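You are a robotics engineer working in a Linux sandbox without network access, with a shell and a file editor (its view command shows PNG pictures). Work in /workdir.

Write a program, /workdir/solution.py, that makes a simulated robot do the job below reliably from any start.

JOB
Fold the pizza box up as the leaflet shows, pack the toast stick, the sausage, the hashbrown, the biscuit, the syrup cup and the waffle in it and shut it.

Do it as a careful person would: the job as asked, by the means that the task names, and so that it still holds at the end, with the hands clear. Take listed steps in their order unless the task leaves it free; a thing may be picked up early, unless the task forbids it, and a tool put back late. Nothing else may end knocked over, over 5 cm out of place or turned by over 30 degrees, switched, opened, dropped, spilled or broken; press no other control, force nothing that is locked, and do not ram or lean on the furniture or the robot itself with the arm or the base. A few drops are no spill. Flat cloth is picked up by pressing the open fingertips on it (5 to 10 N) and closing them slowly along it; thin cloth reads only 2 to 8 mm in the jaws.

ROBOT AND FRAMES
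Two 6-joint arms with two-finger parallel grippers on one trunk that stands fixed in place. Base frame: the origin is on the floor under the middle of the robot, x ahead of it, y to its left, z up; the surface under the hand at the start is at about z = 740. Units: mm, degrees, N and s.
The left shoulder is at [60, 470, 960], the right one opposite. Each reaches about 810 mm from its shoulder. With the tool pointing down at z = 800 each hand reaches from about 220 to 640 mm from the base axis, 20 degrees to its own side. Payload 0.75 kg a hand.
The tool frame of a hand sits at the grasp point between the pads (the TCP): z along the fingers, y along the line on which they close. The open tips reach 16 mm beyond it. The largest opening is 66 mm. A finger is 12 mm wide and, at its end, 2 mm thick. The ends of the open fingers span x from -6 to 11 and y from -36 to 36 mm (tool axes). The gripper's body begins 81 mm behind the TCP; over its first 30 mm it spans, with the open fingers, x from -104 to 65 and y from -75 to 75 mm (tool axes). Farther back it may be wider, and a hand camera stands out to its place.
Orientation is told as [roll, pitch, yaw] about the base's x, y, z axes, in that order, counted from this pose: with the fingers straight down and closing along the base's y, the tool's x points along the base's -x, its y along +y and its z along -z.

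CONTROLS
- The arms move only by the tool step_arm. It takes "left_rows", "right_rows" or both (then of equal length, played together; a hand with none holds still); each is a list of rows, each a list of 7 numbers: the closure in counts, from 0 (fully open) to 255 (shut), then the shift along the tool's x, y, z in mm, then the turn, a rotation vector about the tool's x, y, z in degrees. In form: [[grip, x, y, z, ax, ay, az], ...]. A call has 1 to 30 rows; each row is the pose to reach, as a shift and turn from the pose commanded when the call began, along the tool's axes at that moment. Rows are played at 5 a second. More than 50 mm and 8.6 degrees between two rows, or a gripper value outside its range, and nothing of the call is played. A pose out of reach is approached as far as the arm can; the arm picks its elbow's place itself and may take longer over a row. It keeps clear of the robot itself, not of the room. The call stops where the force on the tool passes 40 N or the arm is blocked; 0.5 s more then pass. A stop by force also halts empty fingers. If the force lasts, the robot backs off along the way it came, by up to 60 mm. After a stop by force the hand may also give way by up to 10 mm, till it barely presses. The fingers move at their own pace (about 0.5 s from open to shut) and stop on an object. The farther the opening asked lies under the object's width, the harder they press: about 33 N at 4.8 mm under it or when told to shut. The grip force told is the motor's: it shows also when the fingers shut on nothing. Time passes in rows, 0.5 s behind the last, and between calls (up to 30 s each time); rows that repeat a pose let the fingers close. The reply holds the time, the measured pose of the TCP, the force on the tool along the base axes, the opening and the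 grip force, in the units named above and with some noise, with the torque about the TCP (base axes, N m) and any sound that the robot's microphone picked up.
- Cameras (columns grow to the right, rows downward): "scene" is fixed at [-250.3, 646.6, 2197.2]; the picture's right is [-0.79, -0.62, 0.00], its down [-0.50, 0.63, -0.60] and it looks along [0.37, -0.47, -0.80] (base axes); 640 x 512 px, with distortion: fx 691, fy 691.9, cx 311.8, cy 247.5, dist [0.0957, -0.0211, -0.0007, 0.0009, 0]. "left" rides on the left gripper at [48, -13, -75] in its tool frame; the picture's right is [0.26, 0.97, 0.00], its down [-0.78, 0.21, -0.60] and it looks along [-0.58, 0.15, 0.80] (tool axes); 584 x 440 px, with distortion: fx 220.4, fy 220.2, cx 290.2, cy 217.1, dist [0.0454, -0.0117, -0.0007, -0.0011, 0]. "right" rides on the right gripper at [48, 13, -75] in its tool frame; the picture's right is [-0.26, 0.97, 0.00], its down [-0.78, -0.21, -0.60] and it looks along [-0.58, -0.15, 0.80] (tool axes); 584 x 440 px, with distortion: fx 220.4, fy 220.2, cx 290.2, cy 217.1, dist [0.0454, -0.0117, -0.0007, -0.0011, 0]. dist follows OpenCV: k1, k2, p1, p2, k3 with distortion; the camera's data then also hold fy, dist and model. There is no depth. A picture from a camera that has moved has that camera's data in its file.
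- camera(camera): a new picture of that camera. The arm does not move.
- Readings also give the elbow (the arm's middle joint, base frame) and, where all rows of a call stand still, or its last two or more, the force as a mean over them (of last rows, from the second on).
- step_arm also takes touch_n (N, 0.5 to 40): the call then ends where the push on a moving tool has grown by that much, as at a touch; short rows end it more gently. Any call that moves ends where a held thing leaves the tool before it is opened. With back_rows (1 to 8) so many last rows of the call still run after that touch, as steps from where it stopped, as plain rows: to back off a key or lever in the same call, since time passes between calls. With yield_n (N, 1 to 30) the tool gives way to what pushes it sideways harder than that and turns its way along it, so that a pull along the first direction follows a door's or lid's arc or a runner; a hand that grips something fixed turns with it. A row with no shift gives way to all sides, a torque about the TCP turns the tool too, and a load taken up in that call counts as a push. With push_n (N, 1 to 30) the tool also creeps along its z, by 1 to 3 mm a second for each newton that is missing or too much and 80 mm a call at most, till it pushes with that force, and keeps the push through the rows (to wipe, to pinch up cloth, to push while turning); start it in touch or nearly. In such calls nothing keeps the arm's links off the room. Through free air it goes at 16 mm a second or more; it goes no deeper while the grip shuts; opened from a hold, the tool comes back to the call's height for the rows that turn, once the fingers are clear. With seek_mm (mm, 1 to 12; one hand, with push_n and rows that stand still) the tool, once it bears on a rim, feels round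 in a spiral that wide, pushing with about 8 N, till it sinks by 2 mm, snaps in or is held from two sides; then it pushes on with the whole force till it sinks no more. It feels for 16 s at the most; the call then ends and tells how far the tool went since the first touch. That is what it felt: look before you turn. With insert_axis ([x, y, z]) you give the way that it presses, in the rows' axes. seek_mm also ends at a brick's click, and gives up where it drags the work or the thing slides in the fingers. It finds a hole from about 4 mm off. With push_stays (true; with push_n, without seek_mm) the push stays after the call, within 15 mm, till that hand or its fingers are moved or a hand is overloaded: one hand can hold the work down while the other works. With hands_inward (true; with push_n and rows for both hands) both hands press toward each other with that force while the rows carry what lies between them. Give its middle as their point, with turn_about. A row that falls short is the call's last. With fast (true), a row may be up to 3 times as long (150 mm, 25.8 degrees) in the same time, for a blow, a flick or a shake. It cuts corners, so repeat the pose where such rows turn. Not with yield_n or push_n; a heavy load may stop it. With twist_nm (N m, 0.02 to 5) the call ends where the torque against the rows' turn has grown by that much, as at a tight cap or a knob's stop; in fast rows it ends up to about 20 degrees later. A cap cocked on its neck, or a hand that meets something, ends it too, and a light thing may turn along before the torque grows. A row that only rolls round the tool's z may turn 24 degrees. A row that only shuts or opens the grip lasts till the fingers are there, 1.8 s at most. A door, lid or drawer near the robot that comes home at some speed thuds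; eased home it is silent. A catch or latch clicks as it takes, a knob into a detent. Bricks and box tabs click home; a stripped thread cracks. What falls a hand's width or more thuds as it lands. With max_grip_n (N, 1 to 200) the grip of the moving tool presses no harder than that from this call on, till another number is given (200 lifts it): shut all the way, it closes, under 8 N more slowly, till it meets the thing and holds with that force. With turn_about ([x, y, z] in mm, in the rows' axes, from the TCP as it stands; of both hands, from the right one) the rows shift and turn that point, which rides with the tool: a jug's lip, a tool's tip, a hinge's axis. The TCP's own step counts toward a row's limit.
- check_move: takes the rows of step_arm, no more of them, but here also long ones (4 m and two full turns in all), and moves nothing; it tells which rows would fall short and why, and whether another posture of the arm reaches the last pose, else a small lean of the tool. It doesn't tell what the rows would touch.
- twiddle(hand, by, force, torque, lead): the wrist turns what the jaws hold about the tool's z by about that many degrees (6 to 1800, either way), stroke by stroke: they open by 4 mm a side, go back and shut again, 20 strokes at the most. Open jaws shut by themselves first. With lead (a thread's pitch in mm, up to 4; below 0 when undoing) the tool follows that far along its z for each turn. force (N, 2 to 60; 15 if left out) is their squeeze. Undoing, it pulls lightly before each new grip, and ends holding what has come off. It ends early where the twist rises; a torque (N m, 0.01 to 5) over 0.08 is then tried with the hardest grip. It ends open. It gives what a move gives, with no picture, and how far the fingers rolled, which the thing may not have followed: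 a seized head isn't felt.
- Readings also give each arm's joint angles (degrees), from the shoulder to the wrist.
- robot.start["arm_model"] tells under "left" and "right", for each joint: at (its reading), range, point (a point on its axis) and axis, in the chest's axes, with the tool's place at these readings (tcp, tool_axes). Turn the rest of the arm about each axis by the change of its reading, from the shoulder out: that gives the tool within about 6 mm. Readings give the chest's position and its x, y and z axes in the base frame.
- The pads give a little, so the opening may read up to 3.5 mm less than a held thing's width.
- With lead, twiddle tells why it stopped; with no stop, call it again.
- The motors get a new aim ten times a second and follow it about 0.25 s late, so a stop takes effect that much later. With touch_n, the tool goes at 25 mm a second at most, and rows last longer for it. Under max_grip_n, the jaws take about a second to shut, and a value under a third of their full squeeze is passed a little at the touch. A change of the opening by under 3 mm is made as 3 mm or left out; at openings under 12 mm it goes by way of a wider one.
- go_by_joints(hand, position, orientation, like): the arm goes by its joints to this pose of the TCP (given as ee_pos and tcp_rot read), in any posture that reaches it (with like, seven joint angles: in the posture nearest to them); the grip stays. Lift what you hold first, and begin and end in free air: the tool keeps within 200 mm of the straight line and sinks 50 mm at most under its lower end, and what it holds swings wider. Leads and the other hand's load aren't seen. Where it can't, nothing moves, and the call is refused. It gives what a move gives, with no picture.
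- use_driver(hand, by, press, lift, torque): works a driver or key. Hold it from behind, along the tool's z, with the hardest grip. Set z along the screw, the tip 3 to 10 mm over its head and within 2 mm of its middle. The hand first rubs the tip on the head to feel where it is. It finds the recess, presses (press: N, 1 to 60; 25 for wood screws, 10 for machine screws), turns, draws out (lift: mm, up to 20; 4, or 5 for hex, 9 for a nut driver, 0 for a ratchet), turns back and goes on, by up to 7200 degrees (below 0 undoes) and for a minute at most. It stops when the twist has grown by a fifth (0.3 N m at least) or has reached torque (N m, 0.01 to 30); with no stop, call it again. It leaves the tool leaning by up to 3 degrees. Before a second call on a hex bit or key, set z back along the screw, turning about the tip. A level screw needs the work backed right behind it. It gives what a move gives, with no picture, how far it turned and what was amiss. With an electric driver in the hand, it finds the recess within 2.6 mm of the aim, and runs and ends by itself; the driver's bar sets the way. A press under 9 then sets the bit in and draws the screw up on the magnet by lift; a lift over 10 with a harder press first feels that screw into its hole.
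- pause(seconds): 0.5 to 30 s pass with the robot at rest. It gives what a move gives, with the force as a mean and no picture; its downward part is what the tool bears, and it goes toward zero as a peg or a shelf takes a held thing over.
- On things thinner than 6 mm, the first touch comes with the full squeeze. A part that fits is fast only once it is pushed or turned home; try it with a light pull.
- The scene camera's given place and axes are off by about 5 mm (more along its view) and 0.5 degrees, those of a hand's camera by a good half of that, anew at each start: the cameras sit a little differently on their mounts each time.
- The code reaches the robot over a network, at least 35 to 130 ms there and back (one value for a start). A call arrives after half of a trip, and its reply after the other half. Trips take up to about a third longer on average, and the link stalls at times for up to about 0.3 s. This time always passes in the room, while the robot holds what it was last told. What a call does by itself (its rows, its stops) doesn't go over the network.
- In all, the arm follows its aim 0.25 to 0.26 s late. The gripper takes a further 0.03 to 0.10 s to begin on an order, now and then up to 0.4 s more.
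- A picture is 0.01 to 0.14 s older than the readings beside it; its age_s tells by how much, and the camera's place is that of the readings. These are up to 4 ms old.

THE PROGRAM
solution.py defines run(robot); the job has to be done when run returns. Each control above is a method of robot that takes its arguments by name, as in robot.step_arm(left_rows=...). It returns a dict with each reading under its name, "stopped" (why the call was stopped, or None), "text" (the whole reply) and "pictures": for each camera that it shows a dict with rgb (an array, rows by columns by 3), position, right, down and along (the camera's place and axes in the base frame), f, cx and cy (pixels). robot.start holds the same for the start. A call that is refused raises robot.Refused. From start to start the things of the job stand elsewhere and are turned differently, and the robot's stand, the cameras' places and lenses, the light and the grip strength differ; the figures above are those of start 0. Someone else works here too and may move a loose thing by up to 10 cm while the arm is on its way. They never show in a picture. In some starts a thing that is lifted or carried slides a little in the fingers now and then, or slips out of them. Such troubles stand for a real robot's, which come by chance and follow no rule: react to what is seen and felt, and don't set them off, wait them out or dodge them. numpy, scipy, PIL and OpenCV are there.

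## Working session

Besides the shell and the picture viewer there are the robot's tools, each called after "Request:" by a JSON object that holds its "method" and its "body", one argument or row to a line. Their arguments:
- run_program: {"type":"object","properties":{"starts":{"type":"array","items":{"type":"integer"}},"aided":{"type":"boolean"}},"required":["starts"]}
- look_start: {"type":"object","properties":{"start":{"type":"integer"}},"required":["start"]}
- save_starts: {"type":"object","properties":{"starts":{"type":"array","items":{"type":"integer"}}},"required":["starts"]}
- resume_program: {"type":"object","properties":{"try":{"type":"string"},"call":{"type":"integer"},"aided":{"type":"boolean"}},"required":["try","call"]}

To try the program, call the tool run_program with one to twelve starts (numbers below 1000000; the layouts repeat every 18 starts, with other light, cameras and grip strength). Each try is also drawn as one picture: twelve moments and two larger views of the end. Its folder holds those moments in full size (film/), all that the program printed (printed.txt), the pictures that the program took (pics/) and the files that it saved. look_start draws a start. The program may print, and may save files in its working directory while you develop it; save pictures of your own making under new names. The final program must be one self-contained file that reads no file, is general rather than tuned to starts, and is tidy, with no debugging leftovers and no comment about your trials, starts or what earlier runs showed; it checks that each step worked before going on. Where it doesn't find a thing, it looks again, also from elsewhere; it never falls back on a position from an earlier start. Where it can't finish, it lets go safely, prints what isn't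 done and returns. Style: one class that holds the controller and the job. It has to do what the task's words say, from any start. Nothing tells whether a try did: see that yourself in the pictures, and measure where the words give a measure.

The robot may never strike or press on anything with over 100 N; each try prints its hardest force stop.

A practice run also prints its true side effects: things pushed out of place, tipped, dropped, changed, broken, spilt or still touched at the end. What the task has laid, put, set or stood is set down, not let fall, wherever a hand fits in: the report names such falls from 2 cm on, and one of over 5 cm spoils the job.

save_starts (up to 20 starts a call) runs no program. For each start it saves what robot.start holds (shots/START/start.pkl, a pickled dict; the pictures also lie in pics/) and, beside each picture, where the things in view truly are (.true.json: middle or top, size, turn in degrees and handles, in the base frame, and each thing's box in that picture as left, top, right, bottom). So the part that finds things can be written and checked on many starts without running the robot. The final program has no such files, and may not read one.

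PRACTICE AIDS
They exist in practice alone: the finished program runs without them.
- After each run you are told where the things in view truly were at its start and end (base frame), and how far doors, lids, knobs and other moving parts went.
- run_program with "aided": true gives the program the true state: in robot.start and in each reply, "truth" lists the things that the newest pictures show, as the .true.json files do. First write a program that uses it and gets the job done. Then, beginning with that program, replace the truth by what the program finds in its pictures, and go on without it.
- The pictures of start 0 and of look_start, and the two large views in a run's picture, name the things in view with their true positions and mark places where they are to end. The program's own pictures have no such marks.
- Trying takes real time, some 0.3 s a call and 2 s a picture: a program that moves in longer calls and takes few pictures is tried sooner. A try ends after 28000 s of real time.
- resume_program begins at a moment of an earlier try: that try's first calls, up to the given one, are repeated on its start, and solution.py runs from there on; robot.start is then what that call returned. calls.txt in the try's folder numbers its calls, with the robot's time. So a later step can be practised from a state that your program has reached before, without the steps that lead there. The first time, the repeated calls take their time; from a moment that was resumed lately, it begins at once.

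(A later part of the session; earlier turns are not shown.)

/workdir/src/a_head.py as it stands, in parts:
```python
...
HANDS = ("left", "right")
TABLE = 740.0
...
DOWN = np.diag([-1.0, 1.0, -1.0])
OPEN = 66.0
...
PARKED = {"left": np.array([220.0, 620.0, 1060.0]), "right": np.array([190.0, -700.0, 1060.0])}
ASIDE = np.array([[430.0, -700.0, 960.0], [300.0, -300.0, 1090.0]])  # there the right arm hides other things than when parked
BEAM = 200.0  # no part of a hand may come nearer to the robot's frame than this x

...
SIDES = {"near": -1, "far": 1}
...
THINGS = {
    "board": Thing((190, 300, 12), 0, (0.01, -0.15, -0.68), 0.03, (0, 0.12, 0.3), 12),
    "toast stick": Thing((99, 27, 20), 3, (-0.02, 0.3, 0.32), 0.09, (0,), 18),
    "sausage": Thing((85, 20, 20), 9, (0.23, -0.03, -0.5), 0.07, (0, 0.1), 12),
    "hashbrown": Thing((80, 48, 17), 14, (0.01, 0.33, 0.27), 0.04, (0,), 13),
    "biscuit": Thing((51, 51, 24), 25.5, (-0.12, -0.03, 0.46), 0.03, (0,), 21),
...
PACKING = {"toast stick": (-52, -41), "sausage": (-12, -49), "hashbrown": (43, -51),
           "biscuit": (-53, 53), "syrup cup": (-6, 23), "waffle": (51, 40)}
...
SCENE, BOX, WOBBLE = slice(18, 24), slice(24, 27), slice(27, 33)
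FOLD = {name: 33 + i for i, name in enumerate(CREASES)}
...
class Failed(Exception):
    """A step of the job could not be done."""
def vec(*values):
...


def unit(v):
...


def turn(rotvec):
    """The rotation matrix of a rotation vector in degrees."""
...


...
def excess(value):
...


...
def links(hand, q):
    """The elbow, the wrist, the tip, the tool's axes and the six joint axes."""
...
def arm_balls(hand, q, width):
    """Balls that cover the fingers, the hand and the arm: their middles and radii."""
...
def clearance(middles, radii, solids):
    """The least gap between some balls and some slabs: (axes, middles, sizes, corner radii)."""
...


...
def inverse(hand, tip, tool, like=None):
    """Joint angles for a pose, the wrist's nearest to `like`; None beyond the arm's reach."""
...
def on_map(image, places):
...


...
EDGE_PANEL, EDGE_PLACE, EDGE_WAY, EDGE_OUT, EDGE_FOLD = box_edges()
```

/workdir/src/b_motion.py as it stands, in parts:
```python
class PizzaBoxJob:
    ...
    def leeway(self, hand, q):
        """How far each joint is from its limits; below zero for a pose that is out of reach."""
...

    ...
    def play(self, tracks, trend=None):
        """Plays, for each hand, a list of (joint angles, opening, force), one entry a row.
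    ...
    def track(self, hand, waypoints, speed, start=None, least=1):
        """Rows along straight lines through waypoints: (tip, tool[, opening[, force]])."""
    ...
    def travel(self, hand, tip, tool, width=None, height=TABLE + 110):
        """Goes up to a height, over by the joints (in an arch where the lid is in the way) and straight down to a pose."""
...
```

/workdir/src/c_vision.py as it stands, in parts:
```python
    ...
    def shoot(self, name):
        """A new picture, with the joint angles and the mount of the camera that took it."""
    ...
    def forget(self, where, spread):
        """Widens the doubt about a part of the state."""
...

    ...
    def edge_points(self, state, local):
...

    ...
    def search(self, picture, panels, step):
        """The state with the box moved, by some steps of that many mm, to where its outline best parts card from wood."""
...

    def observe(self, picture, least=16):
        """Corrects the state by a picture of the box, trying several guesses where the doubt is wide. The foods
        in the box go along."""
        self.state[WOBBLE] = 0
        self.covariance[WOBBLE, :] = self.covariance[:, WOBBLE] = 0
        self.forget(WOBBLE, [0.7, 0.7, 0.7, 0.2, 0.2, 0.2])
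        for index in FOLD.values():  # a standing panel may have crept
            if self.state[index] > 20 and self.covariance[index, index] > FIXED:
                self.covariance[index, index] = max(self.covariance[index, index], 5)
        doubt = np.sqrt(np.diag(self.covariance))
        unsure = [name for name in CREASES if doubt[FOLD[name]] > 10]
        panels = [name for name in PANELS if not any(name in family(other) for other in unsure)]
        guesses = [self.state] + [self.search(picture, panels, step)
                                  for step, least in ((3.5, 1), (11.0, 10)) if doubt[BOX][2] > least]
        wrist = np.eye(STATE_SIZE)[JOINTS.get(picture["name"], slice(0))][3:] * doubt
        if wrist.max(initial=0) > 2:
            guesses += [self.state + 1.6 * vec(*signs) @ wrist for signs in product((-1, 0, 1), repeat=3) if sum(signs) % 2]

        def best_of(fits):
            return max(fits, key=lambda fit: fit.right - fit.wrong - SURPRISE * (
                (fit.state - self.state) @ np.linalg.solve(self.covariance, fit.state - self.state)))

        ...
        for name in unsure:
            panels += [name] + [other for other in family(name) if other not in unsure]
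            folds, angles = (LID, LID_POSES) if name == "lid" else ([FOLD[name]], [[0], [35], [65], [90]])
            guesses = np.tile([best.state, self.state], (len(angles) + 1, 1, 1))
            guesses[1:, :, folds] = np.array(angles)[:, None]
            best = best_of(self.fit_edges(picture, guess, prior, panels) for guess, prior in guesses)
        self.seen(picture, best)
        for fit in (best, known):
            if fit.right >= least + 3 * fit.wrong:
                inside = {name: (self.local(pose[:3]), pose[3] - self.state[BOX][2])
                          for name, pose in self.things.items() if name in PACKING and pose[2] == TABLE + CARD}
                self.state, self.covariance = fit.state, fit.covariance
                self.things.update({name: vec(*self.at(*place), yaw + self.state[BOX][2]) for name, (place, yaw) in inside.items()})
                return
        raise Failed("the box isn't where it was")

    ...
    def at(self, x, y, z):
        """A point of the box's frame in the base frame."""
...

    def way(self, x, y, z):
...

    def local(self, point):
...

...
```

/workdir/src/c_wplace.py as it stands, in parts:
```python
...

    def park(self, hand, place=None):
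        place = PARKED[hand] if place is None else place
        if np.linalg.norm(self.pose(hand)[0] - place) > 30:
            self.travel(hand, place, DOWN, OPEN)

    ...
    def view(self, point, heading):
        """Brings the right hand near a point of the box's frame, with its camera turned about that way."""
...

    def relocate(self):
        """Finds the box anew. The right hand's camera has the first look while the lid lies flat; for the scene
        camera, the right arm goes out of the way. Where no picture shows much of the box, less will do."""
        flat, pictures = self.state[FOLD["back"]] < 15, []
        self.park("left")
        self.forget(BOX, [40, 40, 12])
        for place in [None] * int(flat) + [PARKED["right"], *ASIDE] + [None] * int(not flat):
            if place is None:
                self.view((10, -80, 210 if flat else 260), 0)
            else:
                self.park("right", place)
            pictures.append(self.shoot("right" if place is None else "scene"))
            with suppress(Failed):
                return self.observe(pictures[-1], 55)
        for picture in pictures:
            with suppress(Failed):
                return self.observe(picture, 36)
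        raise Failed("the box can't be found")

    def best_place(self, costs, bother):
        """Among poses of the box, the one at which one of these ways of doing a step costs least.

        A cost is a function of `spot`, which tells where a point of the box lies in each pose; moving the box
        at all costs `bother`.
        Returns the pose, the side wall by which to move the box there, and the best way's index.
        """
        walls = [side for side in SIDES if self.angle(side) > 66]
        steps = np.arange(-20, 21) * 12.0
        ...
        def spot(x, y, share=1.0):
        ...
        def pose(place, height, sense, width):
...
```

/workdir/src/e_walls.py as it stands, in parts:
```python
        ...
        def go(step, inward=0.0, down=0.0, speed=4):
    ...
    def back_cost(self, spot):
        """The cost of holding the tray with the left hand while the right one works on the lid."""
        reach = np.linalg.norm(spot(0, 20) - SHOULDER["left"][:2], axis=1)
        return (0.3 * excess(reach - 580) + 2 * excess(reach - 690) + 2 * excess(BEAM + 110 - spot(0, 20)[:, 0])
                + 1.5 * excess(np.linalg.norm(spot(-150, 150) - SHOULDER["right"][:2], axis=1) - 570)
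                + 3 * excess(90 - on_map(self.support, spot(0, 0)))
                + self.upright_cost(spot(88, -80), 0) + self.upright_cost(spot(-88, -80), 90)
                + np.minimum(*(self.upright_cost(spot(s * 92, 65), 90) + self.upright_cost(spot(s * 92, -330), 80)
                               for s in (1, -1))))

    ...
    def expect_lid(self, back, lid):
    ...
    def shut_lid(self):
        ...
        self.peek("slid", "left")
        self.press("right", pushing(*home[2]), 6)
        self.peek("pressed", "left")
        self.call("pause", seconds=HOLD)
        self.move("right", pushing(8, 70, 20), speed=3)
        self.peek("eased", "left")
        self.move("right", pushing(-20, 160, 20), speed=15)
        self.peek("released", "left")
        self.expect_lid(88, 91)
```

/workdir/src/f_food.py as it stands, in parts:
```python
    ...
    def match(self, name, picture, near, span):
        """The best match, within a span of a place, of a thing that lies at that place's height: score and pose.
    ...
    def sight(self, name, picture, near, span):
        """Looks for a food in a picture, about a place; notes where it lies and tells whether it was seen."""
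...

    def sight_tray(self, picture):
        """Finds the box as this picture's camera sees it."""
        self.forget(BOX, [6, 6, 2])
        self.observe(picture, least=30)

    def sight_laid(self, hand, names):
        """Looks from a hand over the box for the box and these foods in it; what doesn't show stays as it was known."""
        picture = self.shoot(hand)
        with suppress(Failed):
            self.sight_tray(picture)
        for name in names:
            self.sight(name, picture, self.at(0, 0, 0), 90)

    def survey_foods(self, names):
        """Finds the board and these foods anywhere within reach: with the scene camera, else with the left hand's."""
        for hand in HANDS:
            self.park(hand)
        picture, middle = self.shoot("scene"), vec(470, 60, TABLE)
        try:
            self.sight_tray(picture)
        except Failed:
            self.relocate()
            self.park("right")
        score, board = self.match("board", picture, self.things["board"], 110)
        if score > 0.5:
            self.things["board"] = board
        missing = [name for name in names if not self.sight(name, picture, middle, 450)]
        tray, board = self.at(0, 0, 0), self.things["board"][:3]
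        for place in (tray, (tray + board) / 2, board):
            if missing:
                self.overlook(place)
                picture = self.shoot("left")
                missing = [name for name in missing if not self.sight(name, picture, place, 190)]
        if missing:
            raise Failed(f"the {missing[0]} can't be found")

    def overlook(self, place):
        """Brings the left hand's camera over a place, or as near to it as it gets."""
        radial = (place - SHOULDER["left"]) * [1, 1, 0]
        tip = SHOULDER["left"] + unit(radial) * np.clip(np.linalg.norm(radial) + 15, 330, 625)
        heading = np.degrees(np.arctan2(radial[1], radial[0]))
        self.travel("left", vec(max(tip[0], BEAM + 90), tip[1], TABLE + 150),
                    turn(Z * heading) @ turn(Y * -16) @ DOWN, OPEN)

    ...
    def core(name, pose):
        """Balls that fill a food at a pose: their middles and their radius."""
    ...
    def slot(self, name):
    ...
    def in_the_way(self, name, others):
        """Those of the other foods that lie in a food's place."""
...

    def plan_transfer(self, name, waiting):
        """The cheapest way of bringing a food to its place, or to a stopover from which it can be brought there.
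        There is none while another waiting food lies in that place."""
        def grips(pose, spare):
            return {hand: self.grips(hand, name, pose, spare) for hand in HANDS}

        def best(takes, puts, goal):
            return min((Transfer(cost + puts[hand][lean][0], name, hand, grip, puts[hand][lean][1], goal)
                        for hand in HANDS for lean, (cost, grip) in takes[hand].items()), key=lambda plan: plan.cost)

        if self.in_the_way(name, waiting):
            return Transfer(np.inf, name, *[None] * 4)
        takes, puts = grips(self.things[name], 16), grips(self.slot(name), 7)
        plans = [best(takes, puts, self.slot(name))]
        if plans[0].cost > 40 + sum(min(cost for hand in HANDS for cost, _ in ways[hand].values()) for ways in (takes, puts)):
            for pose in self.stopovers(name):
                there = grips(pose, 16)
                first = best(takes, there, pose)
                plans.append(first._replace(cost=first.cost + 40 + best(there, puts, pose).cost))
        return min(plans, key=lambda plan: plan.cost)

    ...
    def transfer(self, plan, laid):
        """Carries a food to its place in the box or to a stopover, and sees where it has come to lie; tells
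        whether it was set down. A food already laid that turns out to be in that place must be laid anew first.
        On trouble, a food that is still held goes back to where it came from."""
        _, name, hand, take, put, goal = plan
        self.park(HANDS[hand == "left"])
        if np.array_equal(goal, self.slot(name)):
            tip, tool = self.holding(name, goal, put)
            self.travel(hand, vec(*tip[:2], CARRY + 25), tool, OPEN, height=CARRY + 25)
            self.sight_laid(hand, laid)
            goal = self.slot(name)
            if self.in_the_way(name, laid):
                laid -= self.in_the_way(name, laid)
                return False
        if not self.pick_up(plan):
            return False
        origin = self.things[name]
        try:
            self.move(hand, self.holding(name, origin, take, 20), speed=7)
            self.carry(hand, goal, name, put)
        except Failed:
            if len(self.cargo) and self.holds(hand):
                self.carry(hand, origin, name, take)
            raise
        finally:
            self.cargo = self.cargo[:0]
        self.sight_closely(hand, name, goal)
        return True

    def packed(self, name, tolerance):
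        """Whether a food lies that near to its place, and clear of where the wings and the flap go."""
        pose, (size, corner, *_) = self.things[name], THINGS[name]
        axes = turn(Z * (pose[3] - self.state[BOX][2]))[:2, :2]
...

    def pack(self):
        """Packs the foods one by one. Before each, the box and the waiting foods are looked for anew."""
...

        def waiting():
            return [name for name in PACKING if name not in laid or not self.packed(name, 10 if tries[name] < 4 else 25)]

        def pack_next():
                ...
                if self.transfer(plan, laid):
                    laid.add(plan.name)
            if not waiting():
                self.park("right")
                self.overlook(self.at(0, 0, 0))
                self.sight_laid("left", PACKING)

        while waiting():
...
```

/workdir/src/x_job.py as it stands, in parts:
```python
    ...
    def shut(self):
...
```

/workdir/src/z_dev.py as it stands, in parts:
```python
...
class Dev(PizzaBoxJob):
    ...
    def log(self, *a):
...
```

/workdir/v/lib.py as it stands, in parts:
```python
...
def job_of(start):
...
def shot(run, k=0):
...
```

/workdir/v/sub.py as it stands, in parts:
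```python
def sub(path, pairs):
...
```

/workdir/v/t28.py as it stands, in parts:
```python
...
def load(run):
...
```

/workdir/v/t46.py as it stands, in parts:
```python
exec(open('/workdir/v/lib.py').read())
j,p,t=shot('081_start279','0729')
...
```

View /workdir/v/a.png

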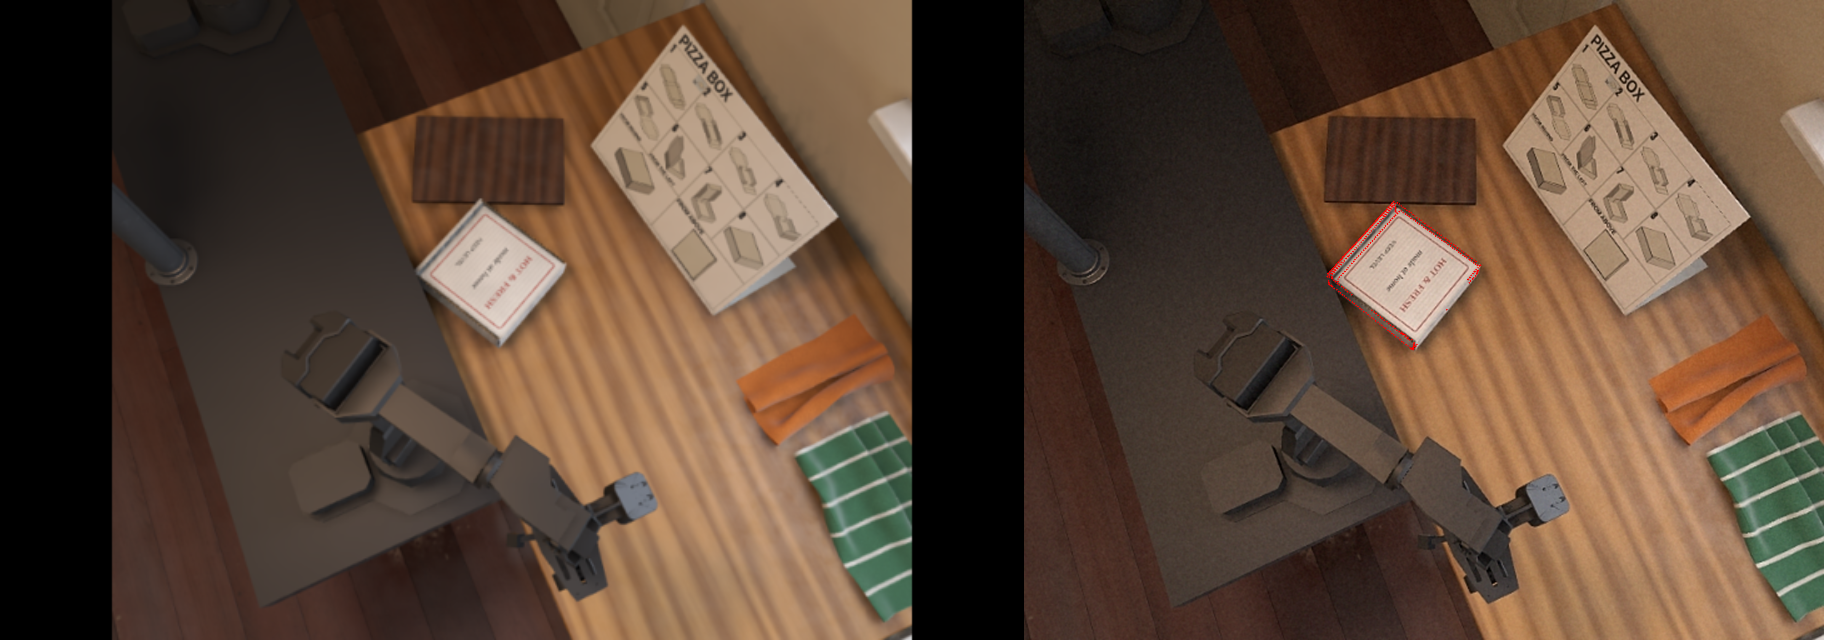

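```bash
cd /workdir; sed -n '/def map_table/,/def forget/p' src/c_vision.py; sed -n '75,166p' src/c_wplace.py; for s in 279 281 288 289 290 291 296 300 301 303 304 305; do echo -n "$s "; grep -E ' (behind|released) tip' runs/082_start$s/log.txt | grep -o 'box ([^)]*)' | tr '\n' ' '; echo; done
```

```text
    def map_table(self, pictures):
        """Maps how far each place lies from the table's rim and from the things that stand on it."""
        shape = tuple(int(size / MAP_STEP) for size in MAP_SIZE)
        places = np.dstack([*np.indices(shape) * MAP_STEP + MAP_CORNER[:, None, None], np.full(shape, TABLE)])
        blank, unseen = np.zeros(shape, np.uint8), np.ones(shape, bool)
        for *_, outline in PANELS.values():
            corners = np.array([self.at(x, y, 0)[:2] for x, y in outline])
            cv2.fillPoly(blank, [np.int32((corners - MAP_CORNER)[:, ::-1] / MAP_STEP + 0.5)], 1)
        around = cv2.dilate(blank, np.ones((21, 21))) > blank
        table = cv2.dilate(blank, np.ones((5, 5)))
        for picture in pictures:
            view = self.top_view(picture, TABLE, MAP_CORNER, MAP_SIZE, MAP_STEP)
            red, green, blue = cv2.split(cv2.GaussianBlur(view.astype(np.float32), (0, 0), 0.7) + 8)
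            hue, warmth = np.log(red / green), np.log(red / blue)
            usual = around & (warmth > PALE)
            light = np.log(red / np.median(red[usual]))  # glare makes wood paler, but also lighter
            table |= ((warmth > PALE) & (warmth + 2 * excess(light) > 0.65 * np.median(warmth[usual])) & (light > -0.5)
                      & (np.abs(hue - np.median(hue[usual])) < 0.17 + excess(light) / 3))
            eye, (middles, radii) = self.camera_pose(picture)[0], picture["arms"]
            aside = ((middles - eye) ** 2).sum(1) - (unit(places - eye) @ (middles - eye).T) ** 2
            unseen &= (aside < (radii + 20) ** 2).any(-1) | (cv2.erode(view.max(-1), np.ones((5, 5))) == 0)
        parts = cv2.connectedComponents(cv2.morphologyEx(table, cv2.MORPH_OPEN, np.ones((7, 7))))[1]
        table = parts == np.median(parts[blank > 0])
        free = table | unseen & (depth_map(table) > -70)
        free[:int(np.median(table[:, blank.any(0)].argmax(0))) + 6] = True
        _, things, sizes, _ = cv2.connectedComponentsWithStats(np.uint8(~free))
        free |= sizes[things, cv2.CC_STAT_AREA] * MAP_STEP ** 2 < 60 ** 2  # specks of glare
        board = self.things["board"]
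        free &= outline_distance((places - board[:3]) @ turn(Z * board[3]), THINGS["board"].size, 0) > 0
        self.room, self.support = depth_map(free), depth_map(table)

    def forget(self, where, spread):
            ((s * 150, min(front - 45, 150)), (s * 150, -100)), ((s * 150, -100), (s * 136, -325)),
            ((s * 136, -325), (s * 40, -395)))])
        gaps = np.array([[on_map(self.room, spot(*point, share)) for point in rim] for share in (0.25, 0.5, 0.75, 1)])
        room, least = gaps[-1].min(0), np.minimum(gaps[-1][:, ~moving] - 3, 9)
        total = (3 * moving * excess(18 - room) + 30 * excess(least - gaps).max((0, 1))
                 + sum(10 * (np.linalg.norm(spot(0, 0) - place, axis=1) < 25) for place in self.failed_at)
                 + 3 * excess(60 - np.minimum(*(on_map(self.support, spot(0, y)) for y in (0, -160))))
                 + excess(110 - np.min([spot(*point)[:, 0] for point in rim[::4]], 0))
                 + 3 * excess(BEAM - 15 - np.min([spot(*point)[:, 0] for point in [(0, 0), *standing]], 0))
                 + 1.5 * excess(np.abs(wrap(self.state[BOX][2] + moves[:, 2] + 8)) - 52)
                 + bother * moving + 0.04 * np.linalg.norm(moves * [1, 1, 3], axis=1))
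        handles = np.array([self.upright_cost(spot(SIDES[side] * 99, -30), 90) + self.upright_cost(
            spot(SIDES[side] * 99, -30, 0), 90) for side in walls] or [0 * total])
        ways = np.array([cost(spot) for cost in costs])
        total += handles.min(0) * moving + ways.min(0)
        best = total.argmin()
        self.log("place", moves[best], round(total[best]), round(ways[:, best].min()), "now", round(total[~moving][0]), "room", round(room[best]))
        return self.state[BOX] + moves[best], walls and walls[handles[:, best].argmin()], ways[:, best].argmin()

    @staticmethod
    def upright_cost(places, span):
        """The cost of working at these places with the right hand upright, when it is that wide."""
        reach = np.linalg.norm(places - SHOULDER["right"][:2], axis=-1)
        return 2 * (excess(BEAM + span - places[:, 0]) + excess(reach - 555) + excess(250 - reach))

    def crease_cost(self, name, along, spot):
        """The cost of raising a panel there. The arm is stiffest across its own plane, and a push
        within that plane changes the force on the pin."""
        _, point, axis, _ = PANELS[name]
        origin, axis, out = point + np.abs(axis[:2]) * along, axis[:2], np.cross(Z, axis)[:2]
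        radial = spot(*origin) - SHOULDER["right"][:2]
        reach = np.linalg.norm(radial, axis=1)
        cosine = np.clip((radial * (spot(*origin + out) - spot(*origin))).sum(1) / reach, -1, 1)
        angle = np.degrees(np.arccos(cosine))
        margin = np.minimum(
            np.interp(angle, [0, 15, 30, 45, 105, 120, 135, 180], [450, 490, 525, 535, 500, 450, 410, 395]) - reach,
            reach - np.interp(angle, [0, 30, 60, 120, 180], [320, 260, 220, 230, 300]))
        nearest = np.min([spot(*origin + out * a + axis * b)[:, 0] for a, b in (
            (105, 30), (105, -30), (25, 110), (25, -110), (-150, 60), (-150, -60))], 0)
        return (22000 * np.abs(cosine) / reach + 2 * excess(20 - margin) + 2 * excess(BEAM + 5 - nearest)
                + 3 * excess(20 - on_map(self.support, spot(*origin + out * 60))))

    def make_room(self, *costs):
        """Slides the box to where one of these ways of doing a step is easiest; tells which."""
        for count in range(4):
            goal, wall, way = self.best_place(costs, 16 + 14 * count)
            if count == 3 or np.array_equal(goal, self.state[BOX]):
                return way
            if wall:
                self.shift(wall, goal)
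            else:
                self.drag(goal)
            self.relocate()

    def drag(self, goal):
        """Presses both fingertips on the middle of the flat blank and slides it to a place."""
        way = vec(*(goal - self.state[BOX])[:2], 0)
        start, tool = self.at(0, -85, CARD), self.tool(-Z, Y)
        self.travel("right", start + Z * 10, tool, OPEN)
        self.press("right", (start, tool, OPEN), 7)
        before = self.pose("right")[0]
        self.bear("right", [(start + way * 1.15, tool, OPEN)], unit(way) * 2.5 - Z * 7, speed=8, rows=7)
        self.state[BOX][:2] += 0.87 * (self.pose("right")[0] - before)[:2]
        self.move("right", (self.pose("right")[0] + Z * 10, tool), speed=5)

    def shift(self, side, goal):
        """Takes a side wall between the fingers and slides the box to a pose."""
        start = self.state[BOX].copy()

        def pose(place, height, sense, width):
            axes = turn(Z * place[2])
            return (vec(*place[:2], TABLE + height) + axes @ vec(SIDES[side] * 99, -30, 0),
                    axes @ turn(Z * 90 * sense) @ DOWN, width)

        sense = min((1, -1), key=lambda sense: self.strain("right", [pose(p, 28, sense, 0) for p in (start, goal)]))
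        self.travel("right", *pose(start, 28, sense, 50))
        self.squeeze = 200.0
        self.grip("right", 0, rows=2)
        if not 0.8 < self.opening() < 5:
            self.disturb(side, 60)
            raise Failed("the side wall isn't between the fingers")
        before = self.pose("right")
        count = 1 + int(abs(goal[2] - start[2]) / 4)
        self.move("right", *[pose(start + (goal - start) * k / count, 29, sense, 0) for k in range(1, count + 1)],
                  speed=16)
        after = self.pose("right")
        yaw = turn_of(after[1] @ before[1].T)[2]
        self.state[BOX] = [*(after[0] + turn(Z * yaw) @ (self.at(0, 0, 0) - before[0]))[:2], start[2] + yaw]
        self.grip("right", 50, rows=2)
        self.squared.add(side)
        if self.angle(side) < 86:
            self.assume(side, 86, 2)
279 box (388, -155, 741, -4, 0) box (388, -145, 741, -5, 0) 
281 box (386, -112, 741, -4, 0) box (386, -111, 741, -5, 0) 
288 
289 box (384, -49, 741, 4, 0) box (383, -41, 741, 4, 0) 
290 box (326, -129, 741, 29, 0) box (314, -110, 741, 29, 0) box (314, -110, 741, 29, 0) box (314, -110, 741, 29, 0) 
291 box (382, -86, 741, 0, 0) box (383, -85, 741, 0, 0) 
296 
300 box (400, -93, 741, -2, 0) box (399, -86, 741, -3, 0) 
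301 box (375, -128, 741, -15, 0) box (373, -126, 741, -17, 0) 
303 box (318, -248, 741, 29, 0) box (310, -222, 741, 28, 0) box (310, -222, 741, 28, 0) box (310, -222, 741, 28, 0) 
304 box (379, -59, 741, 8, 0) box (378, -58, 741, 8, 0) 
305 
```

```bash
cd /workdir; cat v/lib.py; sed -n '/def travel/,/def regulate/p' src/b_motion.py; sed -n '/def shoot/,/def [a-r]/p' src/c_vision.py | head -30; ls -d runs/*/ | wc -l; ls runs/*/mark_stage7.pkl | wc -l
```

```text
import glob,pickle,sys,json,types
exec(''.join(open(f).read()+'\n' for f in sorted(glob.glob('/workdir/src/[a-x]_*.py'))))
np.set_printoptions(suppress=True, precision=2, linewidth=200)
def job_of(start):
    return PizzaBoxJob(types.SimpleNamespace(start=start))
def shot(run, k=0):
    f=sorted(glob.glob(f'/workdir/runs/{run}/shot*.pkl'))[k] if isinstance(k,int) else f'/workdir/runs/{run}/shot{k}.pkl'
    pic,state,cov,shift,truth,calls=pickle.load(open(f,'rb'))
    j=job_of({}); j.state,j.covariance,j.camera_shift=state,cov,shift
    return j,pic,truth
def truth_of(k):
    d=json.load(open(glob.glob(f'/workdir/shots/{k}/pics/*scene.true.json')[0]))
    return {t['name']:t for t in (d if isinstance(d,list) else d['things'])}
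    def travel(self, hand, tip, tool, width=None, height=TABLE + 110):
        """Goes up to a height, over by the joints (in an arch where the lid is in the way) and straight down to a pose."""
        here, axes = forward(hand, self.aim[hand])
        self.effort[hand] = np.zeros(6)
        if hand in self.adrift:
            self.order(hand, *self.command[hand])
        width = self.width[hand] if width is None else width
        rows = self.track(hand, [(here + Z * max(height - here[2], 0), axes)], 45) if here[2] < height - 5 else []
        start, opening = (rows[-1][0] if rows else self.aim[hand]), self.width[hand]
        above = tip + Z * max(height - tip[2], 0)
        goal = inverse(hand, above, tool)
        if self.leeway(hand, goal).min() < 0:
            raise Failed(f"the {hand} hand can't reach {np.round(tip)}")
        lid = self.solids(family("lid"))
        path = max((self.crossing(hand, start, goal, min(height, above[2]), arch)
                    for arch in ((0, 70, 140, 210) if self.state[FOLD["back"]] > 15 else (0,))),
                   key=lambda path: round(min(25, *(clearance(*self.balls(hand, q), lid) for q in path)) / 4))
        rows += [(q, opening + (width - opening) * (k + 1) / len(path), np.zeros(3)) for k, q in enumerate(path)]
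        self.play({hand: rows + self.track(hand, [(tip, tool, width)], 30, start=rows[-1])})

    def regulate(self, hand, force, most=9.0):
    def shoot(self, name):
        """A new picture, with the joint angles and the mount of the camera that took it."""
        picture = dict(self.call("camera", camera=name)["pictures"][name], name=name)
        picture["rgb"] = tinted(picture["rgb"], self.gains.get(name, 1))
        if name in HANDS:
            tip, tool = self.read_pose(name)
            picture["joints"] = self.read_joints(name)
            picture["mount"] = ((picture["position"] - tip) @ tool, tool.T @ camera_axes(picture))
        else:
            picture["arms"] = [np.concatenate(part) for part in zip(*(arm_balls(hand, self.joints(hand), OPEN) for hand in HANDS))]
        return picture

    def camera_pose(self, picture, state=None):
192
40
```

```bash
cd /workdir; cat > v/t50.py <<'E'
exec(open('/workdir/v/lib.py').read())
L=[PARKED['left'],vec(430,700,960),vec(330,380,1090),vec(250,800,960),vec(520,560,1000),vec(200,760,1150)]
R=[PARKED['right'],*ASIDE]
for f in sorted(glob.glob('/workdir/runs/*/mark_stage7.pkl')):
    m=pickle.load(open(f,'rb')); run=f.split('/')[-2]
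    j=job_of({}); j.__dict__.update(m)
    try:
        eye=next(p for p in (pickle.load(open(g,'rb'))[0] for g in sorted(glob.glob(f'/workdir/runs/{run}/shot*.pkl'))[:8]) if p['name']=='scene')['position']
    except StopIteration: continue
    pts=j.edge_points(j.state,EDGE_PLACE)[::6]
    b=j.things['board'][:3]; bp=np.array([b+turn(Z*j.things['board'][3])@vec(x,y,12) for x in (-70,0,70) for y in (-120,-40,40,120)])
    def hid(hand,place,pts):
        mid,rad=arm_balls(hand,inverse(hand,place,DOWN),OPEN)
        off=np.linalg.norm(np.cross(mid[:,None]-eye,unit(pts-eye)),axis=-1)
        return int(100*(off<rad[:,None]+15).any(0).mean())
    print(run,np.int32(eye),np.int32(j.state[BOX]),'L',[f"{hid('left',p,pts)}/{hid('left',p,bp)}" for p in L],'R',[f"{hid('right',p,pts)}/{hid('right',p,bp)}" for p in R])
j=job_of({})
for p in L: 
    q=inverse('left',p,DOWN); print(p,j.leeway('left',q).min(), links('left',q)[0])
E
python3 v/t50.py | tr -d "',"
```

```text
Traceback (most recent call last):
  File "/workdir/v/t50.py", line 11, in <module>
    b=j.things['board'][:3]; bp=np.array([b+turn(Z*j.things['board'][3])@vec(x,y,12) for x in (-70,0,70) for y in (-120,-40,40,120)])
      ~~~~~~~~^^^^^^^^^
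KeyError: 'board'
```

```bash
cd /workdir; sed -i "s/    j=job_of({}); j.__dict__.update(m)/    j=job_of({}); j.__dict__.update(m)\n    if 'board' not in j.things: continue/" v/t50.py; python3 v/t50.py | tr -d "',"
```

```text
079_start234 [ 142 -334 1831] [ 359 -153   12] L [0/0 0/0 0/0 0/0 0/0 0/0] R [0/0 0/0 52/0]
079_start235 [ 155 -259 1847] [396 -32   1] L [0/0 0/0 0/0 0/0 0/0 0/0] R [0/0 0/0 11/0]
079_start236 [ -33   78 2122] [ 385 -126    6] L [0/0 0/0 0/0 0/0 0/0 0/0] R [0/0 0/0 7/0]
079_start242 [  -8 -236 1834] [ 382 -206    5] L [0/0 0/0 0/0 0/0 0/0 0/0] R [0/0 0/0 38/0]
079_start243 [ 123 -230 1886] [ 392 -145    4] L [0/0 0/0 0/0 0/0 0/0 0/0] R [0/0 0/0 44/0]
079_start247 [ 288  -95 1892] [ 385 -156    3] L [0/0 0/0 0/0 0/0 0/0 0/0] R [0/0 0/0 17/0]
079_start248 [ 237 -375 1818] [ 368 -153   16] L [0/0 0/0 0/0 0/0 0/0 0/0] R [0/0 0/0 46/0]
079_start255 [   9 -520 2160] [ 387 -102    5] L [0/0 0/0 0/0 0/0 0/0 0/0] R [0/0 0/0 49/0]
079_start259 [  78 -464 2167] [384 -63   4] L [0/0 0/0 0/0 0/0 0/0 0/0] R [0/0 0/0 48/0]
079_start264 [   86 -1231  1657] [ 384 -117    3] L [0/0 0/0 0/0 0/0 0/0 0/0] R [80/41 70/75 0/8]
079_start268 [ 194 -351 1811] [407 -63   3] L [0/0 0/0 0/0 0/0 0/0 0/0] R [0/0 0/0 47/0]
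081_start274 [ 178 -305 1862] [ 386 -122    2] L [0/0 0/0 0/0 0/0 0/0 0/0] R [0/0 0/0 48/0]
081_start275 [ 233 -180 1822] [393 -96   1] L [0/0 0/0 0/0 0/0 0/0 0/0] R [0/0 0/0 15/0]
081_start276 [ 139 -185 1825] [391 -88   9] L [0/0 0/0 0/0 0/0 0/0 0/0] R [0/0 0/0 14/0]
081_start280 [ 115 -166 1841] [ 397 -114    2] L [0/0 0/0 0/0 0/0 0/0 0/0] R [0/0 0/0 21/0]
081_start281 [ 276 -197 1874] [ 390 -118    3] L [0/0 0/0 0/0 0/0 0/0 0/0] R [0/0 0/0 22/0]
081_start282 [ 175  -44 2047] [386 -93   2] L [0/0 0/0 0/0 0/0 0/0 0/0] R [0/0 0/0 7/0]
081_start283 [ 301 -133 1899] [ 376 -161    5] L [0/0 0/0 0/0 0/0 0/0 0/0] R [0/0 0/0 21/0]
081_start285 [ -20 -589 2103] [ 322 -247   28] L [0/0 0/0 0/0 0/0 0/0 0/0] R [0/0 0/0 39/41]
081_start287 [ 250 -286 1854] [390 -42   1] L [0/0 0/0 0/0 0/0 0/0 0/0] R [0/0 0/0 17/0]
082_start279 [-428 -855 1799] [ 388 -154   -5] L [0/0 0/0 0/0 0/0 0/0 0/0] R [80/8 38/0 55/0]
082_start281 [ 276 -197 1874] [ 396 -129    1] L [0/0 0/0 0/0 0/0 0/0 0/0] R [0/0 0/0 23/0]
082_start288 [ 157 -418 1826] [ 364 -154    7] L [0/0 0/0 0/0 0/0 0/0 0/0] R [0/0 0/0 58/0]
082_start289 [-119 -109 2141] [384 -62   4] L [0/0 0/0 0/0 0/0 0/0 0/0] R [0/0 0/0 5/0]
082_start290 [ -42 -248 2132] [ 329 -130   30] L [0/0 0/0 0/0 0/0 0/0 0/0] R [0/0 0/0 26/0]
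082_start291 [ -14 -396 2183] [391 -83   4] L [0/0 0/0 0/0 0/0 0/0 0/0] R [0/0 0/0 40/0]
082_start296 [-688 1400 2014] [ 373 -280   14] L [33/58 0/50 3/58 0/50 0/50 0/58] R [0/0 0/0 1/0]
082_start300 [ 304 -429 1848] [ 400 -113    1] L [0/0 0/0 0/0 0/0 0/0 0/0] R [0/0 0/0 39/0]
082_start301 [ 207 -384 1862] [ 376 -135  -12] L [0/0 0/0 0/0 0/0 0/0 0/0] R [0/0 0/0 47/0]
082_start303 [ 113 -701 2107] [ 325 -252   28] L [0/0 0/0 0/0 0/0 0/0 0/0] R [0/0 0/0 46/75]
082_start304 [ 205  -73 1851] [391 -76   7] L [0/0 0/0 0/0 0/0 0/0 0/0] R [0/0 0/0 4/0]
082_start305 [ 213 -245 1849] [389 -84   3] L [0/0 0/0 0/0 0/0 0/0 0/0] R [0/0 0/0 27/0]
[ 220.  620. 1060.] 28.211143535400737 [   2.73  417.3  1255.88]
[430. 700. 960.] 42.494615242369875 [ 181.92  545.18 1230.34]
[ 330.  380. 1090.] 24.35347012885626 [  50.62  473.09 1265.78]
[250. 800. 960.] 46.68493204146755 [ 106.49  549.5  1251.75]
[ 520.  560. 1000.] 31.528939441868943 [ 228.52  502.76 1213.23]
[ 200.  760. 1150.] 12.006136534515733 [  78.32  507.15 1263.12]
```

```bash
cd /workdir; cat > v/t51.py <<'E'
import re,glob,numpy as np,collections
rows=collections.defaultdict(list)
for f in sorted(glob.glob('runs/08[0-2]_start*/log.txt')):
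    stage=0
    for l in open(f):
        m=re.search(r'MARK stage(\d)',l)
        if m: stage=int(m[1])
        m=re.match(r'\[(\d+) .*look (\w+) (\d+)/(\d+) d \[([^\]]*)\]',l)
        if m:
            d=np.array(m[5].split(),float)
            if np.abs(d[:2]).max()>150: continue
            rows[m[2]].append((f[5:17],int(m[1]),stage,int(m[3]),int(m[4]),np.hypot(*d[:2]),abs(d[2])))
for cam in rows:
    r=[x for x in rows[cam] if x[0]!='082_start288' or x[1]<900]
    for lo,hi in ((0,5),(6,9)):
        good=np.array([x[3:5] for x in r if lo<=x[2]<=hi and x[5]<18 and x[6]<6]); bad=[x for x in r if lo<=x[2]<=hi and not(x[5]<18 and x[6]<6)]
        if len(good): print(cam,lo,hi,'good',len(good),'right pct',np.percentile(good[:,0],[0,1,3,10,50]),'wrong/right',np.round(np.percentile(good[:,1]/np.maximum(good[:,0],1),[50,90,97,100]),2))
        print('   bad',[(x[0][-3:],x[1],x[3],x[4],int(x[5])) for x in bad if x[0]!='082_start296'][:30])
print([(x[0][-3:],x[1],x[3],x[4]) for x in rows['left'] if x[2]>=7 and x[3]<30+3*x[4]])
print([(x[0][-3:],x[1],x[3],x[4]) for x in rows['right'] if x[2]>=7 and x[3]<30+3*x[4] and x[0]!='082_start296'])
print([(x[0][-3:],x[1],x[2],x[3],x[4]) for x in rows['scene'] if x[3]<100+3*x[4] and x[0]!='082_start296' and x[2]>0])
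E
python3 v/t51.py | tr -d "'"
```

```text
right 0 5 good 1997 right pct [14.   31.96 41.88 52.   92.  ] wrong/right [0.   0.   0.12 0.6 ]
   bad [(276, 373, 65, 22, 37), (290, 324, 63, 24, 25)]
right 6 9 good 138 right pct [ 6.   18.74 25.11 36.   71.5 ] wrong/right [0.   0.01 0.13 0.36]
   bad [(303, 845, 8, 3, 20)]
scene 0 5 good 33 right pct [202.   203.28 205.84 210.4  283.  ] wrong/right [0.   0.01 0.02 0.02]
   bad [(275, 7, 357, 0, 19), (291, 7, 327, 0, 23)]
scene 6 9 good 234 right pct [ 26.    31.33  37.97 174.3  208.5 ] wrong/right [0.   0.03 0.07 0.32]
   bad []
left 0 5 good 153 right pct [  0.    1.    2.   39.8 106. ] wrong/right [ 0.    0.07  8.98 28.  ]
   bad []
left 6 9 good 100 right pct [13.   17.95 18.   27.8  50.  ] wrong/right [0.   0.21 0.26 0.38]
   bad []
[(274, 889, 53, 9), (274, 891, 26, 10), (275, 978, 30, 5), (275, 1006, 22, 5), (275, 1027, 22, 3), (276, 778, 18, 0), (276, 1029, 29, 0), (282, 777, 28, 0), (282, 981, 29, 1), (282, 1011, 46, 11), (285, 831, 13, 0), (279, 991, 48, 14), (289, 763, 24, 0), (289, 791, 18, 0), (289, 892, 43, 8), (289, 923, 28, 2), (289, 972, 30, 1), (289, 974, 31, 5), (290, 957, 54, 12), (300, 887, 29, 5), (300, 918, 24, 6), (300, 943, 40, 4), (304, 954, 26, 0), (305, 783, 18, 2), (305, 970, 47, 7), (305, 1027, 39, 9), (305, 1086, 38, 8), (305, 1113, 38, 10), (305, 1141, 35, 9), (305, 1168, 39, 9)]
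[(280, 729, 25, 0), (280, 754, 20, 0), (280, 887, 22, 0), (281, 921, 36, 5), (285, 803, 26, 0), (290, 1019, 6, 1), (291, 1072, 49, 7), (301, 949, 18, 0), (303, 785, 28, 0), (303, 845, 8, 3)]
[(279, 729, 6, 50, 0), (279, 735, 6, 51, 0), (279, 738, 6, 33, 0), (279, 742, 7, 26, 0), (279, 743, 7, 31, 10), (279, 770, 7, 30, 0), (279, 792, 7, 34, 0), (279, 815, 7, 32, 0), (279, 845, 7, 40, 0), (279, 879, 7, 39, 0), (279, 892, 7, 44, 1), (279, 896, 7, 38, 0), (279, 916, 7, 39, 0), (279, 941, 7, 38, 0), (279, 960, 7, 35, 0)]
```

```bash
cd /workdir; cp -r src src_old19; grep -n 'PARKED\|ASIDE' src/*.py; sed -n '1,40p' src/b_motion.py
```

```text
src/a_head.py:38:PARKED = {"left": np.array([220.0, 620.0, 1060.0]), "right": np.array([190.0, -700.0, 1060.0])}
src/a_head.py:39:ASIDE = np.array([[430.0, -700.0, 960.0], [300.0, -300.0, 1090.0]])  # there the right arm hides other things than when parked
src/b_motion.py:206:        other = hull(*((PARKED[other], DOWN) if alone else self.pose(other)))
src/c_wplace.py:18:        place = PARKED[hand] if place is None else place
src/c_wplace.py:41:        for place in [None] * int(flat) + [PARKED["right"], *ASIDE] + [None] * int(not flat):
src/d_fold.py:213:        free = {hand for hand in HANDS if np.linalg.norm(self.pose(hand)[0] - PARKED[hand]) < 30}
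src/x_job.py:9:        for places in (dict(PARKED, right=ASIDE[0]), PARKED):
class PizzaBoxJob:
    """The arms' controller, the estimator of arms and box, and the job."""

    def __init__(self, robot):
        self.robot = robot
        self.reading = robot.start
        self.state = np.zeros(STATE_SIZE)
        spread = np.full(STATE_SIZE, FIXED)
        for hand in HANDS:
            spread[JOINTS[hand]] = [0.7, 0.6, 0.6, 2.2, 2.2, 2.5]
            spread[MOUNT[hand]] = 0.35
        spread[SCENE] = [6, 6, 8, 0.5, 0.5, 0.5]
        self.covariance = np.diag(spread ** 2)
        self.camera_shift = {hand: np.zeros(3) for hand in HANDS}
        self.command = {}
        self.adrift = set()  # the hands whose commanded pose is known only roughly
        self.aim = {}
        self.trend = {hand: np.zeros(6) for hand in HANDS}
        self.trim = {hand: np.zeros(6) for hand in HANDS}
        self.effort = {hand: np.zeros(6) for hand in HANDS}
        self.width = {hand: OPEN for hand in HANDS}
        self.force = {hand: np.zeros(3) for hand in HANDS}
        self.load = {hand: np.zeros(3) for hand in HANDS}
        self.squeeze = 200.0
        self.cargo = np.zeros((0, 3))  # the corners of a carried food, in the tool's axes from the tip
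        self.clicks = 0
        self.table_felt = 0.0  # how much higher the left hand feels the table than it is thought to be
        self.squared = set()  # the side walls that a grip has set upright
        self.failed_at = []  # the box's places at which the step in hand has gone wrong
        self.surveyed = set()  # the hands of which it is known how they truly sit
        self.room = self.support = None
        self.gains = {}  # for each camera, its white balance
        self.wood = {}  # for each camera, the colour of the table
        self.things = {}  # for the board and each food: x, y, the height it lies at, and its turn

    # ------------------------------------------------------------------ the arms

    def call(self, control, **arguments):
        reply = getattr(self.robot, control)(**arguments)
        if "left_ee_pos" in reply:
```

```bash
cd /workdir; cat > v/e50.py <<'E'
exec(open('/workdir/v/sub.py').read())
sub('a_head.py',[(('PARKED = {','BEAM = 200'),
'''# Where a hand waits: at its first place, or at another from which its arm hides less from the scene camera.
PARKING = {"left": np.array([[220.0, 620, 1060], [330, 380, 1090]]),
           "right": np.array([[190.0, -700, 1060], [430, -700, 960], [300, -300, 1090]])}
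''')])
sub('b_motion.py',[('(PARKED[other], DOWN)','(PARKING[other][0], DOWN)'),
('        self.room = self.support = None\n','''        self.room = self.support = None  # maps of the distance from other things and from the table's rim
        self.eye = None  # the scene camera's place
''')])
sub('d_fold.py',[('np.linalg.norm(self.pose(hand)[0] - PARKED[hand]) < 30}','np.linalg.norm(self.pose(hand)[0] - PARKING[hand], axis=1).min() < 30}')])
sub('x_job.py',[('''        for places in (dict(PARKED, right=ASIDE[0]), PARKED):
            self.play({hand: self.track(hand, [(places[hand], DOWN)], 45) for hand in HANDS})
''','''        self.eye = pictures[0]["position"]
        for spots in ((0, 1), (0, 0)):
            self.play({hand: self.track(hand, [(PARKING[hand][spot], DOWN)], 45) for hand, spot in zip(("left", "right"), spots)})
''')])
sub('c_wplace.py',[(('    def park(self','    @staticmethod\n    def handy'),
'''    def park(self, hand, spot=0):
        if np.linalg.norm(self.pose(hand)[0] - PARKING[hand][spot]) > 30:
            self.travel(hand, PARKING[hand][spot], DOWN, OPEN)

    def step_aside(self, rank=0):
        """Parks the hands where their arms hide least of the box from the scene camera, or at the next best places."""
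        rays = unit(self.edge_points(self.state, EDGE_PLACE)[::6] - self.eye)
        for hand in ("left", "right"):
            arms = [arm_balls(hand, inverse(hand, place, DOWN), OPEN) for place in PARKING[hand]]
            hidden = [(np.linalg.norm(np.cross(middles[:, None] - self.eye, rays), axis=-1) < radii[:, None] + 15).any(0).mean()
                      for middles, radii in arms]
            self.park(hand, np.argsort(hidden + 0.1 * np.arange(len(arms)))[rank % len(arms)])

'''),
(('    def relocate(self):','    def best_place'),
'''    def relocate(self):
        """Finds the box anew; the right hand's camera has the first look while the lid lies flat. Where no picture
        shows much of the box, less will do."""
        flat, pictures = self.state[FOLD["back"]] < 15, {}
        self.park("left")
        self.forget(BOX, [40, 40, 12])
        for rank in (None, 0, 1, 2) if flat else (0, 1, None, 2):
            if rank is None:
                self.view((10, -80, 210 if flat else 260), 0)
            else:
                self.step_aside(rank)
            pictures[rank] = self.shoot("right" if rank is None else "scene")
            with suppress(Failed):
                return self.observe(pictures[rank], 55 if rank is None else 90)
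        for least, rank in product((55, 36), (None, 0, 1, 2)):
            with suppress(Failed):
                return self.observe(pictures[rank], least)
        raise Failed("the box can't be found")

''')])
sub('c_vision.py',[('def observe(self, picture, least=16):','def observe(self, picture, least=16, wary=3):'),
('''        """Corrects the state by a picture of the box, trying several guesses where the doubt is wide. The foods
        in the box go along."""''','''        """Corrects the state by a picture of the box, trying several guesses where the doubt is wide. The foods
        in the box go along. The least number of edge points must fit, and `wary` more for each that lies on wood."""'''),
('least + 3 * fit.wrong','least + wary * fit.wrong'),
('for step, least in ((3.5, 1), (11.0, 10)) if doubt[BOX][2] > least]','for step, spread in ((3.5, 1), (11.0, 10)) if doubt[BOX][2] > spread]')])
sub('e_walls.py',[('''                + 3 * excess(90 - on_map(self.support, spot(0, 0)))
''','''                + 3 * excess(90 - on_map(self.support, spot(0, 0)))
                + 5 * excess(BEAM - 8 - np.min([spot(x, y)[:, 0] for x in (-100, 100) for y in (-105, 135)], 0))
'''),
('''        """The cost of holding the tray with the left hand while the right one works on the lid."""
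''','''        """The cost of holding the tray with the left hand while the right one works on the lid. The box keeps off
        the robot's frame even when it slides forward in being shut."""
'''),
('''        self.expect_lid(88, 91)''','''        self.expect_lid(88, 91)
        self.state[BOX][:2] += self.way(0, 8, 0)[:2]
        self.forget(BOX, [9, 9, 2])''')])
sub('f_food.py',[
(('    def sight_tray(self','        score, board = self.match("board"'),
'''    def sight_tray(self, picture):
        """Finds the box as this picture's camera sees it: about where it is thought to be, else farther off."""
        self.forget(BOX, [6, 6, 2])
        with suppress(Failed):
            return self.observe(picture, 12 if picture["name"] in HANDS else 60, wary=2)
        known = self.covariance.copy()
        try:
            self.forget(BOX, [40, 40, 12])
            self.observe(picture, 45 if picture["name"] in HANDS else 90)
        except Failed:
            self.covariance = known
            raise

    def sight_laid(self, hand, names):
        """Looks from a hand over the box for the box and these foods in it; what doesn't show stays as it was known."""
        picture = self.shoot(hand)
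        with suppress(Failed):
            self.sight_tray(picture)
            for name in names:
                self.sight(name, picture, self.at(0, 0, 0), 90)

    def survey_foods(self, names):
        """Finds the board and these foods anywhere within reach: with the scene camera, else with the left hand's."""
        self.step_aside()
        picture, middle = self.shoot("scene"), vec(470, 60, TABLE)
        try:
            self.sight_tray(picture)
        except Failed:
            self.relocate()
'''),
('''        heading = np.degrees(np.arctan2(radial[1], radial[0]))
        self.travel("left", vec(max''','''        heading = np.degrees(np.arctan2(radial[1], radial[0]))
        self.park("right")
        self.travel("left", vec(max'''),
('''    def plan_transfer(self''','''    def berth(self, name, laid):
        """A food's place, moved a little away from the laid foods that come close to it; None if they leave no room."""
        solids = self.solids(SIDES, laid)
        poses = [self.slot(name) + [*self.way(x, y, 0), 0] for x in range(-4, 5, 2) for y in range(-6, 7, 2)]
        gaps = np.array([clearance(*self.core(name, pose), solids) for pose in poses])
        best = np.argmin(np.linalg.norm(poses - self.slot(name), axis=1) + 3 * excess(4 - gaps))
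        return poses[best] if gaps[best] >= 1 else None

    def plan_transfer(self'''),
('''            goal = self.slot(name)
            if self.in_the_way(name, laid):
''','''            goal = self.berth(name, laid)
            if goal is None:
'''),
(('    def packed(self','    def pack(self'),
'''    def packed(self, name, slack):
        """Whether a food lies near its place, and clear of where the wings and the flap go."""
        pose, (size, corner, *_) = self.things[name], THINGS[name]
        axes = turn(Z * (pose[3] - self.state[BOX][2]))[:2, :2]
        extent = np.abs(axes) @ (vec(*size[:2]) / 2 - corner) + corner
        return (np.linalg.norm(pose[:2] - self.slot(name)[:2]) < 14 + 4 * slack
                and np.all(np.abs(self.local(pose[:3])[:2] + [0, 8]) + extent < vec(85, 94) + slack))

'''),
('not self.packed(name, 10 if tries[name] < 4 else 25)]','not self.packed(name, 4 * (tries[name] > 3))]'),
('''                    laid.add(plan.name)
            if not waiting():
                self.park("right")
                self.overlook(self.at(0, 0, 0))
                self.sight_laid("left", PACKING)
''','''                    laid.add(plan.name)
                if not waiting():
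                    self.overlook(self.at(0, 0, 0))
                    self.sight_laid("left", PACKING)
'''),
])
E
python3 v/e50.py; grep -n 'PARKED\|ASIDE' src/*.py exp/common.py mock.sh v/mock*.py 2>/dev/null; grep -n '^HANDS' src/a_head.py; sed -n '/^def clearance/,/^def [a-bd-z]/p' src/a_head.py; cat > v/t52.py <<'E'
exec(open('/workdir/v/lib.py').read())
m=pickle.load(open('/workdir/runs/082_start296/mark_stage7.pkl','rb'))
j,pic,truth=shot('082_start296','0761')
j.things=m['things']; j.seen=lambda p,f: print(f.right,f.wrong,f.state[BOX])
print(j.state[BOX], truth['pizza box']['centre'])
j.sight_tray(pic); print(j.state[BOX])
E
python3 v/t52.py
```

```text
v/mockall.py:26:    j.play({h:j.track(h,[(PARKED[h],DOWN)],45) for h in HANDS})
19:HANDS = ("left", "right")
def clearance(middles, radii, solids):
    """The least gap between some balls and some slabs: (axes, middles, sizes, corner radii)."""
    axes, places, sizes, corners = solids
    local = np.einsum("bsi,sij->bsj", middles[:, None] - places, axes)
    aside, above = outline_distance(local, sizes, corners), np.abs(local[..., 2]) - sizes[:, 2] / 2
    return ((np.hypot(excess(aside), excess(above)) + np.minimum(np.maximum(aside, above), 0)).min(1) - radii).min()


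def symmetry(name):
[ 374.09 -281.36   14.65] [355.0, -220.0, 741.0]
20 13 [ 368.03 -282.74   13.02]
90 16 [ 354.43 -225.83   12.53]Traceback (most recent call last):
  File "/workdir/v/t52.py", line 6, in <module>
    j.sight_tray(pic); print(j.state[BOX])
    ~~~~~~~~~~~~^^^^^
  File "<string>", line 1941, in sight_tray
  File "<string>", line 962, in observe
Failed: the box isn't where it was
```

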